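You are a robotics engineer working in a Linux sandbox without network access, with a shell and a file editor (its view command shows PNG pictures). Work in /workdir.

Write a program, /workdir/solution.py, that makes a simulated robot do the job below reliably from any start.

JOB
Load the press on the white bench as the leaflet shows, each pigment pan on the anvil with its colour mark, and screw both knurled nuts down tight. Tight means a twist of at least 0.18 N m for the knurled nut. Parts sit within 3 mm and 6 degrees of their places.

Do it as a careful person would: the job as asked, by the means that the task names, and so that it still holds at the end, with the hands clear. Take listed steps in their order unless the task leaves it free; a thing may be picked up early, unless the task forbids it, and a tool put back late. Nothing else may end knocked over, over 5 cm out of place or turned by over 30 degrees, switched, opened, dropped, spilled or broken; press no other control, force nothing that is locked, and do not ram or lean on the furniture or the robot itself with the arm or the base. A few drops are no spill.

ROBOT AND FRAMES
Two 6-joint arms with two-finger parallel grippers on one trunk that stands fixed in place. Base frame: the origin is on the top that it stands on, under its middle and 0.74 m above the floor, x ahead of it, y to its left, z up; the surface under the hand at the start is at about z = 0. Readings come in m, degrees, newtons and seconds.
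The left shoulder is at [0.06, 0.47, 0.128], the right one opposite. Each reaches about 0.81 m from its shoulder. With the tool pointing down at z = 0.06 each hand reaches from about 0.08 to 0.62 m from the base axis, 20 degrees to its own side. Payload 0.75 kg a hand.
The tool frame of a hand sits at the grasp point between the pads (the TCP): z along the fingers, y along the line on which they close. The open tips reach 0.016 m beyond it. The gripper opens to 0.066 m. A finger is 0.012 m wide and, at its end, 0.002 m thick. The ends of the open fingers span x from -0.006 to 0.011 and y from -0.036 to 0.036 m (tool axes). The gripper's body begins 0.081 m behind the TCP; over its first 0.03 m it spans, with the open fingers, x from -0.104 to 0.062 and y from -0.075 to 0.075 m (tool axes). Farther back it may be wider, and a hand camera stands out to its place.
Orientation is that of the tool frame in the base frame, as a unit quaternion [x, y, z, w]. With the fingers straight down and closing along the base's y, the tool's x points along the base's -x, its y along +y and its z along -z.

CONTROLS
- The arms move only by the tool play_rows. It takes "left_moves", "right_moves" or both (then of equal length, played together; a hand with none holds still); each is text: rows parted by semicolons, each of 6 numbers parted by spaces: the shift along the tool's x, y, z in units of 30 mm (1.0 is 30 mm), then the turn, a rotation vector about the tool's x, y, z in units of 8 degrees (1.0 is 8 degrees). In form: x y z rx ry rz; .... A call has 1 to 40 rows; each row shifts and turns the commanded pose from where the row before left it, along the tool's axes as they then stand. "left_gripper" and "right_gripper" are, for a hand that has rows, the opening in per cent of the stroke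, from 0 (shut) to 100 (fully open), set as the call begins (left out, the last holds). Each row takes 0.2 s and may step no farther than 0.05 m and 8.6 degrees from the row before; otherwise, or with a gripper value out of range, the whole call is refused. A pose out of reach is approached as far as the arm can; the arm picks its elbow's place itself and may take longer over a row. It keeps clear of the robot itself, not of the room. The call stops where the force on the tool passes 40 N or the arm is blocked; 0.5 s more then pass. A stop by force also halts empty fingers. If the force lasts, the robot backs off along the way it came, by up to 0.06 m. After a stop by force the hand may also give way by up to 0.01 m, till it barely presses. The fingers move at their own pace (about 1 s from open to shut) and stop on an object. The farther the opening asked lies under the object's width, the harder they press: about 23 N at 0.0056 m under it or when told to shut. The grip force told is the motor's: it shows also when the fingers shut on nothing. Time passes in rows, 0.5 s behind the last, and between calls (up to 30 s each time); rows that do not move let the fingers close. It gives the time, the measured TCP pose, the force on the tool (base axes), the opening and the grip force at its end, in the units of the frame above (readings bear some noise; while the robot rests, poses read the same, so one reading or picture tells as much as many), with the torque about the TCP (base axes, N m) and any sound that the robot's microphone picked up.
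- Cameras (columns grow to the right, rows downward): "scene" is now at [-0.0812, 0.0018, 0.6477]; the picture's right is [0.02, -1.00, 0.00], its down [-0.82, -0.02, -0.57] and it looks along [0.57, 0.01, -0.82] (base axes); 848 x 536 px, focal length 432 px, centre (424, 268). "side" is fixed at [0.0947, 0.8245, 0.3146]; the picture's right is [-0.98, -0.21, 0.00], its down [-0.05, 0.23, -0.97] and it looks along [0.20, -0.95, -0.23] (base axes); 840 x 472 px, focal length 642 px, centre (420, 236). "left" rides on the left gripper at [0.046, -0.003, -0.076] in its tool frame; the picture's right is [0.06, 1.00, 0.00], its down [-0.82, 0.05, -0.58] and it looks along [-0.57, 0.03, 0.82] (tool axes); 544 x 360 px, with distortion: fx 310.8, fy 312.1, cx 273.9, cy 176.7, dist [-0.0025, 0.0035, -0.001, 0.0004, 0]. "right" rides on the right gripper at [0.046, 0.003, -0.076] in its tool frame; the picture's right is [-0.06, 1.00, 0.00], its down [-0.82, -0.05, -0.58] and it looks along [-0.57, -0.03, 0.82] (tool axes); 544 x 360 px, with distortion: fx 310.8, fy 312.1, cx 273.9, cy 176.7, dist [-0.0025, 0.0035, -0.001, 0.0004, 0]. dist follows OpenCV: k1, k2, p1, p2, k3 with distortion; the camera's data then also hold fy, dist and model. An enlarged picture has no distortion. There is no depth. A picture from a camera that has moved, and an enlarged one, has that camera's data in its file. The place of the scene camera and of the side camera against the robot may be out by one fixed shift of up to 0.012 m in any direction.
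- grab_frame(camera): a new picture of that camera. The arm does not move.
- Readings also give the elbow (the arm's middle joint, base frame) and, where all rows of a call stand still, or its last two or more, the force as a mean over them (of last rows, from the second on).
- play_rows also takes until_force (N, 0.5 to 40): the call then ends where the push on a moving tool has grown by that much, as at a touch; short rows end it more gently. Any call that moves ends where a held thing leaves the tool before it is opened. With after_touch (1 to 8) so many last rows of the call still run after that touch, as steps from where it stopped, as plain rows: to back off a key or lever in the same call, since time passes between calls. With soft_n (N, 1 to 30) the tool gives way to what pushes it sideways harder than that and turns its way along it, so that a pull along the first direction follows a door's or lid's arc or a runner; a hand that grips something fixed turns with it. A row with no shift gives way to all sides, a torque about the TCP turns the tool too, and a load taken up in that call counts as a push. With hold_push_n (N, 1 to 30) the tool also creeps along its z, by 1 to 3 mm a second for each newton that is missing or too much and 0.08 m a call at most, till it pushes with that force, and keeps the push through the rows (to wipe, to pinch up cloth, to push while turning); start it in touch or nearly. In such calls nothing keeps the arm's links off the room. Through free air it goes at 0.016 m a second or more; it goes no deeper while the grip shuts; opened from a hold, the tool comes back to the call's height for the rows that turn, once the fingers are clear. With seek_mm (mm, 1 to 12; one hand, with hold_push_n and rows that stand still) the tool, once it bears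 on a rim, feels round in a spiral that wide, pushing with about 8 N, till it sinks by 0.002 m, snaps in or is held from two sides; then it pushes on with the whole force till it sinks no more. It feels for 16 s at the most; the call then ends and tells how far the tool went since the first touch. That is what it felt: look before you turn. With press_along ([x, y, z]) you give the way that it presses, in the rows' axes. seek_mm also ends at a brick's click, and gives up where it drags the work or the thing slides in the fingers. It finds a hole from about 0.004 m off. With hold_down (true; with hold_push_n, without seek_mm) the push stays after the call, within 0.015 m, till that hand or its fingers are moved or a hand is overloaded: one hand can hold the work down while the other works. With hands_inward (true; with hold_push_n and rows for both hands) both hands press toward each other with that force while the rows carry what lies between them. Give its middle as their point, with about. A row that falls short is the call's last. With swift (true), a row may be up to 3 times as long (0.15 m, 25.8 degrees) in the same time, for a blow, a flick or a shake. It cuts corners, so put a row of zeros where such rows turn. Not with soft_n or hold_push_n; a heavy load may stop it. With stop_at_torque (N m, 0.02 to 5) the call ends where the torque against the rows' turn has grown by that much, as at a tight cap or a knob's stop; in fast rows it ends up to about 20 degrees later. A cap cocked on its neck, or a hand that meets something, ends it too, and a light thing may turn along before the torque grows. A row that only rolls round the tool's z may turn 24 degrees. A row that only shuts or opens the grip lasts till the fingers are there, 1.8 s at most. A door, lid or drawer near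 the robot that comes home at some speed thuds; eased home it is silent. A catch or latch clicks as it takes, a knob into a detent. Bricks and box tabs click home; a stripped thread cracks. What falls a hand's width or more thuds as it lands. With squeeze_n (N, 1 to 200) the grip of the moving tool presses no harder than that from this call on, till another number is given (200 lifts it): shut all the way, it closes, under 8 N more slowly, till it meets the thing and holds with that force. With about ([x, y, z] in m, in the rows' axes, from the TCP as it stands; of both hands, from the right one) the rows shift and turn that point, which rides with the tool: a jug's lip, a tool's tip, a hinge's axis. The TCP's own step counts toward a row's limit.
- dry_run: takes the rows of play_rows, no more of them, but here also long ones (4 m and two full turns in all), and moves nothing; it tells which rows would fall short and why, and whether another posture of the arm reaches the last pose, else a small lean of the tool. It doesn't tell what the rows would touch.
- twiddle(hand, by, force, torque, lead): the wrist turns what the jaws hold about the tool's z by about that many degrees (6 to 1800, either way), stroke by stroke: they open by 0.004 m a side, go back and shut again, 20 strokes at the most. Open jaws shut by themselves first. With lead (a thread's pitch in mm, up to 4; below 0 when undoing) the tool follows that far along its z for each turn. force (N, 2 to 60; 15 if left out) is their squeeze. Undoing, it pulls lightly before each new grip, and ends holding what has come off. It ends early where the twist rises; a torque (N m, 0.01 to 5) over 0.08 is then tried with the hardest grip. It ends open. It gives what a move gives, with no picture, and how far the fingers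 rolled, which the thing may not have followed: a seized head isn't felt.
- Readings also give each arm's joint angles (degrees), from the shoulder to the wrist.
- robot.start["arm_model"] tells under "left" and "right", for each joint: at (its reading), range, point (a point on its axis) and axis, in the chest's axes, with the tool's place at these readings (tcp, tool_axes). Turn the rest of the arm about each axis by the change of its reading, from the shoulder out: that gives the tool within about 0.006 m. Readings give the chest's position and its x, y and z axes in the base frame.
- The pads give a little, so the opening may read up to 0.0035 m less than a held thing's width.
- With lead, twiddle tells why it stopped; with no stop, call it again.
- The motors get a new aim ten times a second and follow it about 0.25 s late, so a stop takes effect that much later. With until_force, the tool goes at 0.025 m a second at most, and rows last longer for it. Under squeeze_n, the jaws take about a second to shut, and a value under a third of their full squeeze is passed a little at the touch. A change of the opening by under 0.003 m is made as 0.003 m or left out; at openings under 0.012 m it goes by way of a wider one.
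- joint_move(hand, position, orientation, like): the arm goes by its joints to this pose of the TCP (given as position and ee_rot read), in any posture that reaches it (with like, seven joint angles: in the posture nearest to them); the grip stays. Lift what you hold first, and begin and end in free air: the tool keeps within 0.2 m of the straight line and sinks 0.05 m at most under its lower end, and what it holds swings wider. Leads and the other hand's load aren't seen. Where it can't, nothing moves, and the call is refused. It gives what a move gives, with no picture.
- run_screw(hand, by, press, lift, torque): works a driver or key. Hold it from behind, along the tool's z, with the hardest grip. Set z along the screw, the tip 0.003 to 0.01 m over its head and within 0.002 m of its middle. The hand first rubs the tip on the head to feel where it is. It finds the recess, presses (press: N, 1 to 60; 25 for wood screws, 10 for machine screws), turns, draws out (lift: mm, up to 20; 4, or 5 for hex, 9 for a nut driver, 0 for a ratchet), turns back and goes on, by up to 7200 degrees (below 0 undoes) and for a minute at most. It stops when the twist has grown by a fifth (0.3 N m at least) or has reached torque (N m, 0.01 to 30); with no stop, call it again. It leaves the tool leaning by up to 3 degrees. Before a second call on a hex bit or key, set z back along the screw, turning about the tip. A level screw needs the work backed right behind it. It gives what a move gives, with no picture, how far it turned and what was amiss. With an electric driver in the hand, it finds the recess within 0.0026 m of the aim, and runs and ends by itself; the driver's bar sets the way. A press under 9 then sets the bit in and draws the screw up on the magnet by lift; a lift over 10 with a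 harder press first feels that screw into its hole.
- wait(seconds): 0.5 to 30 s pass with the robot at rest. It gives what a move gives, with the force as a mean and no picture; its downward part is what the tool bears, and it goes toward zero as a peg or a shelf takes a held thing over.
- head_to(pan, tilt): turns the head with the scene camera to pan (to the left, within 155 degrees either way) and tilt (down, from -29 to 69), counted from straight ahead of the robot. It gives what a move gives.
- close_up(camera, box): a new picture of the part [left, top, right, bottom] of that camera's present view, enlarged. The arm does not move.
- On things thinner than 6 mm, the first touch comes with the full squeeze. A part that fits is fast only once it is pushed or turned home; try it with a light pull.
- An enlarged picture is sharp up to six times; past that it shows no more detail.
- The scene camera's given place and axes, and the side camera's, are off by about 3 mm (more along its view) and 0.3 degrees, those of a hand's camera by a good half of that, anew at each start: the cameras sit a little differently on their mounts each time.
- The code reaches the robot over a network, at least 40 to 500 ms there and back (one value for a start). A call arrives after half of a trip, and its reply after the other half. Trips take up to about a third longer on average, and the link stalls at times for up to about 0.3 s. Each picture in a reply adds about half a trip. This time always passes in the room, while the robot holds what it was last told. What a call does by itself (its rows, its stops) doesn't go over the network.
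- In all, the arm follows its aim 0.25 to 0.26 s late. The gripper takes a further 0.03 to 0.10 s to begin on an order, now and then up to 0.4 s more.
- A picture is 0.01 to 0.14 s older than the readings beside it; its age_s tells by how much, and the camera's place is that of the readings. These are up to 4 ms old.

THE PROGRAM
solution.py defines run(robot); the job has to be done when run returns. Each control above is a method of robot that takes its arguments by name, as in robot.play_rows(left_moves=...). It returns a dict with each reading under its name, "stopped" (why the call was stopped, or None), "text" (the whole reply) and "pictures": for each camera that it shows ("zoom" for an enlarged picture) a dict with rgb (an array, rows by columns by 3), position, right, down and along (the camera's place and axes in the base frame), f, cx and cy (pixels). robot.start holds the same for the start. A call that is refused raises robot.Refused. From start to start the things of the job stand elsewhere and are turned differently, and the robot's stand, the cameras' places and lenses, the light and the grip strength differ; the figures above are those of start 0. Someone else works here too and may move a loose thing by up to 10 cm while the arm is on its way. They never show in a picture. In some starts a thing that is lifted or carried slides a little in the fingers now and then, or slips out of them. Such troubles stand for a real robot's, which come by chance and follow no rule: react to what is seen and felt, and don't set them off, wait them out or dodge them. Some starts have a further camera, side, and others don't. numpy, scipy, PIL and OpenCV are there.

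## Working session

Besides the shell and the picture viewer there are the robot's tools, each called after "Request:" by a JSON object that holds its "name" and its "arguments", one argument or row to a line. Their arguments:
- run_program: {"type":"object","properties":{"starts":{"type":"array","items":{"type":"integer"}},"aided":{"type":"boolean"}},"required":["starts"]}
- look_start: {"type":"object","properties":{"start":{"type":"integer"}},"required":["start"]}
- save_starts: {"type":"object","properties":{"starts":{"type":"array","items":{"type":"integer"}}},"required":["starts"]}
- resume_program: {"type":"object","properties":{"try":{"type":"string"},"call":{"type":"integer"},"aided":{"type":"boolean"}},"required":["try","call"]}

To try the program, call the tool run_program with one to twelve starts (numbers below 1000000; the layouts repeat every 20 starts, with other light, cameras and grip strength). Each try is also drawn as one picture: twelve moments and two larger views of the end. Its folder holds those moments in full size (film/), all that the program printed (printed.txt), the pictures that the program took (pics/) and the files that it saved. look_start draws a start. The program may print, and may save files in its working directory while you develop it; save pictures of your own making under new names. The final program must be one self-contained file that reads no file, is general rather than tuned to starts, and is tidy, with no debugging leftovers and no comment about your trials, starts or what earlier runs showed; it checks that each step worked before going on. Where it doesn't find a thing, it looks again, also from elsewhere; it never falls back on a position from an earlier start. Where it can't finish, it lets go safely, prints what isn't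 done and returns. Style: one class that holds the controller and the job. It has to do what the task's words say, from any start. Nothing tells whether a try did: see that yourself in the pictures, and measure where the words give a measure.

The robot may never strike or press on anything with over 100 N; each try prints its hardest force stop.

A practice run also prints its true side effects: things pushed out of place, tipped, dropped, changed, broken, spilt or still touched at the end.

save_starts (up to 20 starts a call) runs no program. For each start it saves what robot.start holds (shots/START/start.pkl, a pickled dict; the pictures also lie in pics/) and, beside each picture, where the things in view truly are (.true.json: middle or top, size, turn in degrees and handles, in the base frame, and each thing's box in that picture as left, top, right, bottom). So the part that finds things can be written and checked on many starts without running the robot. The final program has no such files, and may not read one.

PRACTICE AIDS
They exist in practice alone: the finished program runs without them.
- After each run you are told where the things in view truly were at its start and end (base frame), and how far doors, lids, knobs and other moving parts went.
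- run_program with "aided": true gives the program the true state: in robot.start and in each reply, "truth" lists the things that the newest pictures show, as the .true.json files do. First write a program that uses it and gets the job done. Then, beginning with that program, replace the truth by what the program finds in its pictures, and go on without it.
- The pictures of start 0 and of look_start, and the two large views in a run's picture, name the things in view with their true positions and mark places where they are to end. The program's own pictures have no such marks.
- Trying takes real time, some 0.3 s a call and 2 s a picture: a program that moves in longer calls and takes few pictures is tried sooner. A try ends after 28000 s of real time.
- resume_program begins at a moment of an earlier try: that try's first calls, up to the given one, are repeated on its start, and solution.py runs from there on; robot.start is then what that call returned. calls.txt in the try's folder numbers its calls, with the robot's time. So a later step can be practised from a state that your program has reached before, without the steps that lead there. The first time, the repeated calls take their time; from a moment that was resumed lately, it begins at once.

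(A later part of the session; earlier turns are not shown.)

```bash
cd /workdir; wc -l dev/p*.py; ls runs | tail -20
```

```text
    93 dev/p1_geom.py
   226 dev/p2_shapes.py
   313 dev/p3_vision.py
   141 dev/p4_hand.py
  1238 dev/p5_class.py
     4 dev/p9_run.py
    16 dev/plot.py
  2031 total
062_start80
062_start81
062_start82
062_start83
062_start84
062_start85
062_start86
062_start87
062_start88
062_start89
062_start90
062_start91
063_start20
063_start21
063_start22
063_start23
063_start24
063_start25
063_start26
063_start27
```

```bash
cd /workdir/dev; sed -n 1,420p p5_class.py
```

```text
# ---------------------------------------------------------------- the job

def part(name, width, grip, foot, entry, release, seat, slack, leeway, shade, face):
    """How a kind of part is handled and recognised.

    grip is the height of the finger ends on it; foot, entry, release and seat are the heights of its foot as
    supplied, on entering its slot, when let go and seated. slack is how near it must be brought, leeway how near it
    must be seen afterwards. shade is the colour that shows at the points of its face.
    """
    return Record(name=name, width=width, grip=grip, foot=foot, entry=entry, release=release, seat=seat,
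                  slack=slack, leeway=leeway, shade=shade, face=face)


def disc(z, radii):
    return np.vstack([ring(0, z, radius, 12)[:, :3] for radius in radii])


def corners(half, low, high):
    return np.array(list(product((-half, half), (-half, half), (low, high))))


def strip(z):
    return np.array([(x, y, z) for x in (-66, -30, -20, 20, 30, 66) for y in (-7, 0, 7)])


PARTS = {
    "press": part("press", 72, 0, 0, 0, 0, 0, 0, 0, "dark", strip(BASE_TOP) + (0, 25, 0)),
    "plate": part("guide plate", 36, 1.0, 13, 92, 48, 48, 0.5, 3.0, "tinted", strip(6)),
    "bar": part("pressure bar", 24, 2.0, 13, 92, 66, 66, 0.5, 3.0, "light", strip(10)),
    "collar": part("collar", 38, 13.0, 4, 26, 14, 14, 0.7, 3.0, "light", disc(22, (17,))),
    "pan": part("pan", 26, 1.0, 13, 22, 22, 22, 0.5, 2.1, "tinted", disc(4, (3, 6, 9))),
    "plunger": part("plunger", 12, 13.0, 4, 36, 33, 33, 0.6, 2.9, "brass", disc(8, (0, 5, 9))),
    "tile": part("tile", 25, 3.8, 10, 36, 33, 26, 0.7, 3.8, "light", disc(7, (3, 6, 9))),
    "nut": part("knurled nut", 28.5, 5.0, 4, 92, 84, 84, 0.45, 3.6, "dark", disc(15, (7, 9, 11))),
}
STEPS = ([(kind, x) for kind in ("pan", "collar", "tile", "plunger") for x in ANVILS]
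         + [("plate", 0.0), ("bar", 0.0)] + [(kind, x) for x in POSTS for kind in ("nut", "tighten")]
         + [("tighten", POSTS[0])])
# Patches of the bench, as ranges of x and y: where the things are laid out, and beside the trunk.
PATCHES = [((90, 520), ys) for ys in ((60, 500), (-220, 240), (-520, -80))]
NEAR_PATCHES = [((-120, 150), ys) for ys in ((0, 380), (-380, 0))]
TRUNK = shape([ring(0, 0, 1, 1)], [], [solid(0, 0, 60, 60), solid(0, 0, 700, 35)], 700, 60)
SPARE_OPENING, TRAY_FLOOR, RIM_HEIGHT = 11.0, 4.0, 12.0
LEANS, STEEP_LEANS, LYING = (0, 8, -8, 16, -16, 24, -24), (48, -48, 56, -56, 64, -64, 72, -72), 45.0
# How successive aims differ, along and across the press: on entering a slot, and on the way down the posts.
OFFSETS = ((0, 0), (0, 0), (1, 0), (-1, 0), (0, 1), (0, -1))
SHIFTS = ((0, 0), (1.2, 0), (-1.2, 0), (0, 1), (0, -1), (2, 0.6), (-2, -0.6),
          (0, 0), (2, -0.6), (-2, 0.6), (1, 0), (-1, 0))
# What a match must have: score and visible edges at least, surprise at most.
EXPECTED, STRAYED, INCIDENTAL = (0.42, 20, 55), (0.48, 40, 55), (0.6, 50, 16)
NUT_SEAT, NUT_FREE, PITCH = 76.0, 76.55, 1.25
TIGHT = 0.38  # N m as read, which leaves room for the wrist's friction


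def belongs(thing, kind, slot):
    return thing.kind == kind and (kind != "pan" or thing.anvil == slot)


class Setback(Exception):
    """A step did not work out."""


class Lost(Setback):
    """A thing has to be found anew."""

    def __init__(self, thing, what="is not in sight"):
        super().__init__(f"the {thing.part.name} {what}")
        self.thing = thing


class PressLoader:
    """Keeps one joint estimate of the hands, cameras and things, and works through the leaflet with it."""

    def __init__(self, robot):
        self.robot = robot
        self.frames, self.covariance = [], np.zeros((0, 0))
        self.things, self.press, self.marks, self.steps = [], None, {}, list(STEPS)
        self.shapes, self.nut_heights, self.lost = dict(SHAPES), {}, {}
        self.arms = [self.new_arm(name) for name in ("left", "right")]
        picture = robot.start["pictures"]["scene"]
        stated = make_view(picture).pose
        self.head = self.new_frame(stated, None, spread(7, 7, 0.35, 0.35), reading=stated)
        self.bench, self.untouched, self.suspects, self.refuted = None, None, [], []
        self.heading, self.surveys, self.insertions, self.snags = None, 0, 0, np.zeros((0, 3))

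    def new_arm(self, name):
        start = self.robot.start
        reading = self.reading(start, name)
        arm = self.new_frame(reading, None, spread(5, 5, 2.5, 2.5), name=name, reading=reading, command=reading,
                             anchors=[], bias=np.zeros(6), opening=start[name + "_grip_width"] * 1000,
                             links=arm_links(start["arm_model"][name], np.array(start["chest position"]) * 1000),
                             held=None, parked=False, rising=False, wide=make_view(start["pictures"][name]))
        arm.camera = self.new_frame(inv(reading) @ arm.wide.pose, arm, spread(2, 2, 0.3, 0.3))
        return arm

    # ------------------------------------------------------------ the estimate

    def new_frame(self, pose, parent, covariance, **more):
        frame = Record(pose=pose, parent=parent, cells=slice(len(self.covariance), len(self.covariance) + 6), **more)
        self.frames.append(frame)
        self.covariance = np.pad(self.covariance, (0, 6))
        self.loosen(frame, covariance)
        return frame

    def loosen(self, frame, covariance):
        self.covariance[frame.cells, frame.cells] += covariance

    def attach(self, frame, parent, pose, covariance):
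        """Makes a frame ride on a parent from now on; the covariance is given in the frame's own axes."""
        frame.parent, frame.pose = parent, pose
        self.covariance[frame.cells], self.covariance[:, frame.cells] = 0, 0
        axes = np.kron(np.eye(2), pose[:3, :3])
        self.loosen(frame, axes @ covariance @ axes.T)

    def equate(self, frame, source):
        """Gives a frame the pose and the very same error as another one."""
        frame.pose, frame.reading = source.pose, source.reading
        self.covariance[frame.cells] = self.covariance[source.cells]
        self.covariance[:, frame.cells] = self.covariance[:, source.cells]

    def recall(self, arm):
        """An arm's error goes with its posture, so it is much as it was for the nearest earlier picture."""
        def apart(anchor):
            gone = twist_between(anchor.reading, reading)
            return 0.012 * norm(gone[:3]) + 0.025 * np.degrees(norm(gone[3:]))

        reading, anchor = arm.reading, None
        if arm.anchors:
            anchor = min(arm.anchors, key=apart)
            self.equate(arm, anchor)
            self.follow(arm, reading)
            shift = min(0.15 + apart(anchor), 3)
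            self.loosen(arm, spread(shift, 0.7 * shift, 0.29 * shift, 0.2 * shift))
        if anchor is None or apart(anchor) > 0.4:
            anchor = self.new_frame(arm.pose, None, 0)
            arm.anchors.append(anchor)
        self.equate(anchor, arm)

    def where(self, frame):
        return np.eye(4) if frame is None else self.where(frame.parent) @ frame.pose

    def relation(self, camera, frame):
        """The frame as the camera should see it, with that pose's derivative and covariance."""
        pose = self.where(frame)
        slope = np.zeros((6, len(self.covariance)))
        for link, sign in ((frame, 1), (camera, -1)):
            while link is not None:
                axes = pose[:3, :3].T @ self.where(link.parent)[:3, :3]
                lever = (inv(pose) @ self.where(link))[:3, 3]
                slope[:, link.cells] += sign * np.block([[axes, np.cross(lever, axes.T).T], [0 * axes, axes]])
                link = link.parent
        return inv(self.where(camera)) @ pose, slope, slope @ self.covariance @ slope.T

    def covers(self, camera, thing):
        """The other things that may hide some of this one, as the camera sees them."""
        back = inv(self.where(camera))
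        centre = (back @ self.where(thing))[:3, 3]
        found = self.nuts_on(back @ thing.pose) if thing is self.press else []
        for other in self.things:
            pose = back @ self.where(other)
            apart = norm(np.cross(pose[:3, 3], centre)) / norm(centre)
            if other is not thing and apart < other.body.radius + other.body.height + thing.body.radius + 20:
                found.append((other.body, pose))
        return found

    def nuts_on(self, press_pose):
        return [(SHAPES["nut"], press_pose @ standing(slot, 0, self.nut_height(slot))) for slot in self.nut_heights]

    def observe(self, camera, view, frame, body, covers=(), demands=EXPECTED):
        """Matches a shape in a picture; a good match corrects the whole estimate."""
        guess, slope, covariance = self.relation(camera, frame)
        covariance += doubt(view, body, guess)
        found = fit(view, body, guess, covariance, covers)
        if found.score < demands[0] * body.clear or found.seen < demands[1] or found.surprise > demands[2]:
            return False
        gain = self.covariance @ slope.T @ inv(covariance)
        change = gain @ step_of(inv(guess) @ found.pose)
        self.covariance -= gain @ (covariance - inv(inv(covariance) + found.information)) @ gain.T
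        self.covariance = (self.covariance + self.covariance.T) / 2
        for each in self.frames:
            each.pose = moved(each.pose, change[each.cells])
        return True

    def sees(self, camera, view, thing, demands=EXPECTED):
        return self.observe(camera, view, thing, thing.body, self.covers(camera, thing), demands)

    @staticmethod
    def follow(frame, reading):
        """Carries a frame along with its reading, whose error is taken to stay as it was."""
        frame.pose = rigid(frame.pose[:3, :3] @ frame.reading[:3, :3].T @ reading[:3, :3],
                           frame.pose[:3, 3] + reading[:3, 3] - frame.reading[:3, 3])
        frame.reading = reading

    # ------------------------------------------------------------ moving

    @staticmethod
    def reading(reply, name):
        rotation = Rotation.from_quat(reply[name + "_ee_rot"]).as_matrix()
        return rigid(rotation, np.array(reply[name + "_position"]) * 1000)

    def note(self, reply):
        for arm in self.arms:
            self.follow(arm, self.reading(reply, arm.name))
            arm.opening = reply[arm.name + "_grip_width"] * 1000
            arm.twist = -np.dot(reply[arm.name + "_ft_torque"], arm.reading[:3, 2])
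        return reply

    @staticmethod
    def as_read(arm, pose):
        """What the arm would read with its hand truly at that pose."""
        return rigid(arm.reading[:3, :3] @ arm.pose[:3, :3].T @ pose[:3, :3],
                     pose[:3, 3] + arm.reading[:3, 3] - arm.pose[:3, 3])

    def play(self, arm, commands, opening=None, **options):
        """Plays commanded poses as rows; tells whether all of them ran."""
        poses = [arm.command]
        for command in commands:
            poses += straight(poses[-1], command, 45)
        rows = [step_of(inv(a) @ b) / np.repeat([30, np.radians(8)], 3) for a, b in zip(poses, poses[1:])]
        if opening is not None:
            options[arm.name + "_gripper"] = float(np.clip(100 * opening / FULL_OPENING, 0, 100))
        arm.parked = False
        for first in range(0, len(rows), 40):
            options[arm.name + "_moves"] = ";".join(" ".join(f"{v:.5f}" for v in row) for row in rows[first:first + 40])
            reply = self.note(self.robot.play_rows(**options))
            if reply["stopped"] or any("out of reach" in key for key in reply):
                arm.command, arm.bias = arm.reading, np.zeros(6)
                return False
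        arm.command = poses[-1]
        return True

    def move(self, arm, poses, opening=None, **options):
        """Takes the hand through true poses; tells whether it got through."""
        return self.play(arm, self.commands_for(arm, poses + poses[-1:]), opening, **options)

    def commands_for(self, arm, poses):
        """Commands for true poses; where the hand turns from sinking to rising or back, so does the joints' lead."""
        commands, last = [], arm.pose
        for pose in poses:
            climb = pose[2, 3] - last[2, 3]
            if abs(climb) > 0.9 and (climb > 0) != arm.rising:
                arm.rising = climb > 0
                commands.append(led(arm.links, self.aim(arm, last), UP if arm.rising else DOWN))
            commands.append(led(arm.links, self.aim(arm, pose), UP if arm.rising else DOWN))
            last = pose
        return commands

    def aim(self, arm, pose):
        """What to command for a true pose, with the bias that earlier misses have built up."""
        return moved(within_reach(arm.links, self.as_read(arm, pose), LEAST_BEND), arm.bias)

    def approach(self, arm, goal, lift=12.0):
        """Comes to a pose from above, so that the joints' friction acts alike each time."""
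        height = arm.pose[2, 3] - goal[2, 3]
        poses = [raised(goal, h) for h in np.arange(height, lift + 5, -12)]
        if norm(arm.pose[:2, 3] - goal[:2, 3]) > 6:
            top = raised(arm.pose, max(0, lift - height))
            poses = [top] + straight(top, raised(goal, max(height, lift)), 15) + poses
        commands, aim = self.commands_for(arm, poses), self.aim(arm, goal)
        commands += [led(arm.links, aim, UP, lift)] * 2
        commands += [led(arm.links, aim, DOWN, share * lift) for share in (0.95, 0.65, 0.4, 0.2, 0.08, 0, 0)]
        arm.rising = False
        self.play(arm, commands)

    def set_grip(self, arm, opening):
        for _ in range(3):
            if self.play(arm, [arm.command] * 3, opening):
                return

    def comfortable(self, arm, pose):
        """The pose, drawn in and tilted up as far as the elbow and the wrist need it."""
        read = self.as_read(arm, pose)
        near = within_reach(arm.links, read, EASY_BEND - 3)
        excess = max(posture(arm.links, near)[1] - MOST_PITCH, 0)
        return swing(arm.links, shifted(pose, (near - read)[:3, 3]), (0, 0, 0, excess))

    def route(self, arm, goal):
        """Up, across and down, high enough to clear the press where it lies near the way."""
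        start, floor = arm.pose, 70.0
        hang = TIP_Z + (arm.held.part.grip + 3 if arm.held else 0)
        if self.press is None:
            floor = 150.0
        else:
            way = np.linspace(start[:3, 3], goal[:3, 3], 30) * (1, 1, 0)
            nearest = distance_to(apply(inv(self.press.pose), way), self.press.body.solids).min()
            if nearest < (125 if arm.held and not arm.held.body.round else 90):
                floor = POST_TOP + (28 if ("bar", 0.0) in self.steps else 40)
        level = max(start[2, 3], goal[2, 3], floor + hang)
        first, last = raised(start, level - start[2, 3]), raised(goal, level - goal[2, 3])
        stride = 22 if arm.held else 35
        poses = (straight(start, first, 15) + [first] + swung(arm.links, first, last, stride) + [last]
                 + straight(last, goal, 15))
        return [self.comfortable(arm, pose) for pose in poses]

    def travel(self, arm, goal, opening=None):
        for _ in range(4):
            arm.command, arm.bias = moved(arm.command, -0.3 * arm.bias), np.zeros(6)
            arrived = self.move(arm, self.route(arm, goal), opening)
            self.check_hold(arm)
            if arrived:
                return
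        raise Setback(f"the {arm.name} arm is stopped on its way")

    def park(self, arm):
        if not arm.parked:
            side = np.sign(arm.links.shoulder[1])
            grip = inv(arm.held.pose) if arm.held else holding(0, 0)
            self.travel(arm, standing(260, 390 * side, 225, -0.38 * side) @ grip)
            arm.parked = True

    def park_others(self, arm):
        for other in self.arms:
            if other is not arm:
                self.park(other)

    @staticmethod
    def miss(arm, goal):
        """What the finger ends lack to their goal, as a twist."""
        tip = rigid(None, (TIP_MIDDLE, 0, TIP_Z))
        return twist_between(arm.pose @ tip, goal @ tip)

    def correct(self, arm, goal, gains):
        limits = np.repeat([15, 0.08], 3)
        arm.bias = np.clip(arm.bias + gains * twist_between(arm.pose, goal), -limits, limits)

    def settle(self, arm, goal, sideways, upward, yaw=2.0, tries=15):
        """Approaches a pose again and again, each time allowing for the last miss."""
        if_free = -np.inf
        for attempt in range(tries):
            self.approach(arm, goal)
            self.check_hold(arm)
            miss, gain = self.miss(arm, goal), max(0.9 - 0.25 * attempt, 0.35)
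            worst = max(norm(miss[:2]) / sideways, abs(miss[2]) / upward,
                        np.degrees(norm(miss[3:5])) / 1.2, np.degrees(abs(miss[5])) / yaw)
            if worst < 1 + 0.13 * max(0, attempt - 4):
                return
            high = miss[2] < -max(upward, 1.5)
            if high and miss[2] < if_free - 4:
                ends = [on_finger((TIP_MIDDLE, 1, TIP_Z), side, arm.opening) for side in (-1, 1)]
                self.snags = np.vstack([self.snags] + [apply(raised(arm.pose, -depth), ends) for depth in range(25)])
                raise Setback(f"the {arm.name} hand is held up")
            if_free = max(if_free, miss[2]) - gain * miss[2] if high else -np.inf
            self.correct(arm, goal, gain)
        if worst > 3:
            raise Setback(f"the {arm.name} hand does not come to its place")

    def lower(self, arm, goal, stride, push=6.0, steering=0.4):
        """Goes down to a pose in short steps until it is there or held up; gives the height that is left."""
        level = height = -self.miss(arm, goal)[2]
        while height > 0.4 and height - level < (2.5 if height < 1.5 else push):
            self.correct(arm, raised(goal, height), steering * np.array([1, 1, 0, 1, 1, 1]))
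            step = min(stride, max(height, 1.0))
            level, arm.rising = level - step, False
            aims = [self.aim(arm, raised(goal, level + share * step)) for share in (0.5, 0, 0)]
            going = self.play(arm, [led(arm.links, aim, DOWN) for aim in aims])
            height = -self.miss(arm, goal)[2]
            if not going:
                break
        return height

    def rise(self, arm, height):
        """Lifts what the hand holds, or draws the empty hand back along its fingers."""
        top = raised(arm.pose, height) if arm.held else arm.pose @ standing(z=-height)
        self.move(arm, [self.comfortable(arm, pose) for pose in straight(arm.pose, top, 8)])

    # ------------------------------------------------------------ looking

    def enlarged(self, name, wide, camera, points):
        """A close-up of the part of the present view that holds these points."""
        pixels = project(wide, apply(inv(self.where(camera)), points))
        low, high = np.clip(pixels.min(0), 0, wide.size - 40), np.clip(pixels.max(0), 40, wide.size)
        box = [int(v) for v in np.r_[low, np.maximum(high, low + 40)]]
        return make_view(self.robot.close_up(camera=name, box=box)["pictures"]["zoom"])

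    def photograph(self, arm, points=None):
        self.recall(arm)
        if points is not None:
            return self.enlarged(arm.name, arm.wide, arm.camera, points)
        arm.wide = make_view(self.robot.grab_frame(camera=arm.name)["pictures"][arm.name])
        return arm.wide

    def hand_view(self, arm, points=None):
        view = self.photograph(arm, points)
        mask_fingers(view, inv(arm.camera.pose), arm.opening)
        return view

    def find_fingers(self, arm):
        """Refines how the camera sits on the hand, from the dark fingers against the brightest of some backgrounds."""
        start, brightest = arm.pose, 0
        for count, turn in enumerate((0, 40, -40, 80, -80)):
            self.travel(arm, standing(*start[:3, 3], np.radians(turn)) @ rigid(start[:3, :3]))
            picture = self.robot.grab_frame(camera=arm.name)["pictures"][arm.name]
            brightest = np.maximum(brightest, picture["rgb"])
            view, fingers = make_view(dict(picture, rgb=brightest)), fingers_shape(arm.opening)
            if count > 1 and self.observe(arm.camera, view, arm, fingers, (), (1.0 - 0.1 * count, 50, 60)):
                return

    def close_view(self, arm, thing):
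        """An enlarged picture of a round thing, or else a whole one."""
        if not thing.body.round:
            return self.hand_view(arm)
        return self.hand_view(arm, apply(self.where(thing), corners(thing.body.radius + 7, 0, thing.body.height)))

    def shows(self, arm, view, thing):
        """Whether so much of a thing should be in a picture that it cannot be missed."""
        pose = self.relation(arm.camera, thing)[0]
        return traced(view, thing.body, pose, self.covers(arm.camera, thing)).weights.sum() > 45

    def look(self, arm, thing):
        """Measures a thing and the things around it from the hand's camera."""
        view = self.hand_view(arm)
        if not self.sees(arm.camera, view, thing) and (thing is not self.press or self.shows(arm, view, thing)):
            self.loosen(thing, spread(6, 2, 0, 3))
            self.loosen(arm, spread(1.5, 1.5, 0.7, 0.7))
            demands = STRAYED if thing is self.press else EXPECTED
            if not (self.sees(arm.camera, view, thing, demands)
                    or self.sees(arm.camera, self.close_view(arm, thing), thing, demands)):
                raise Lost(thing)
```

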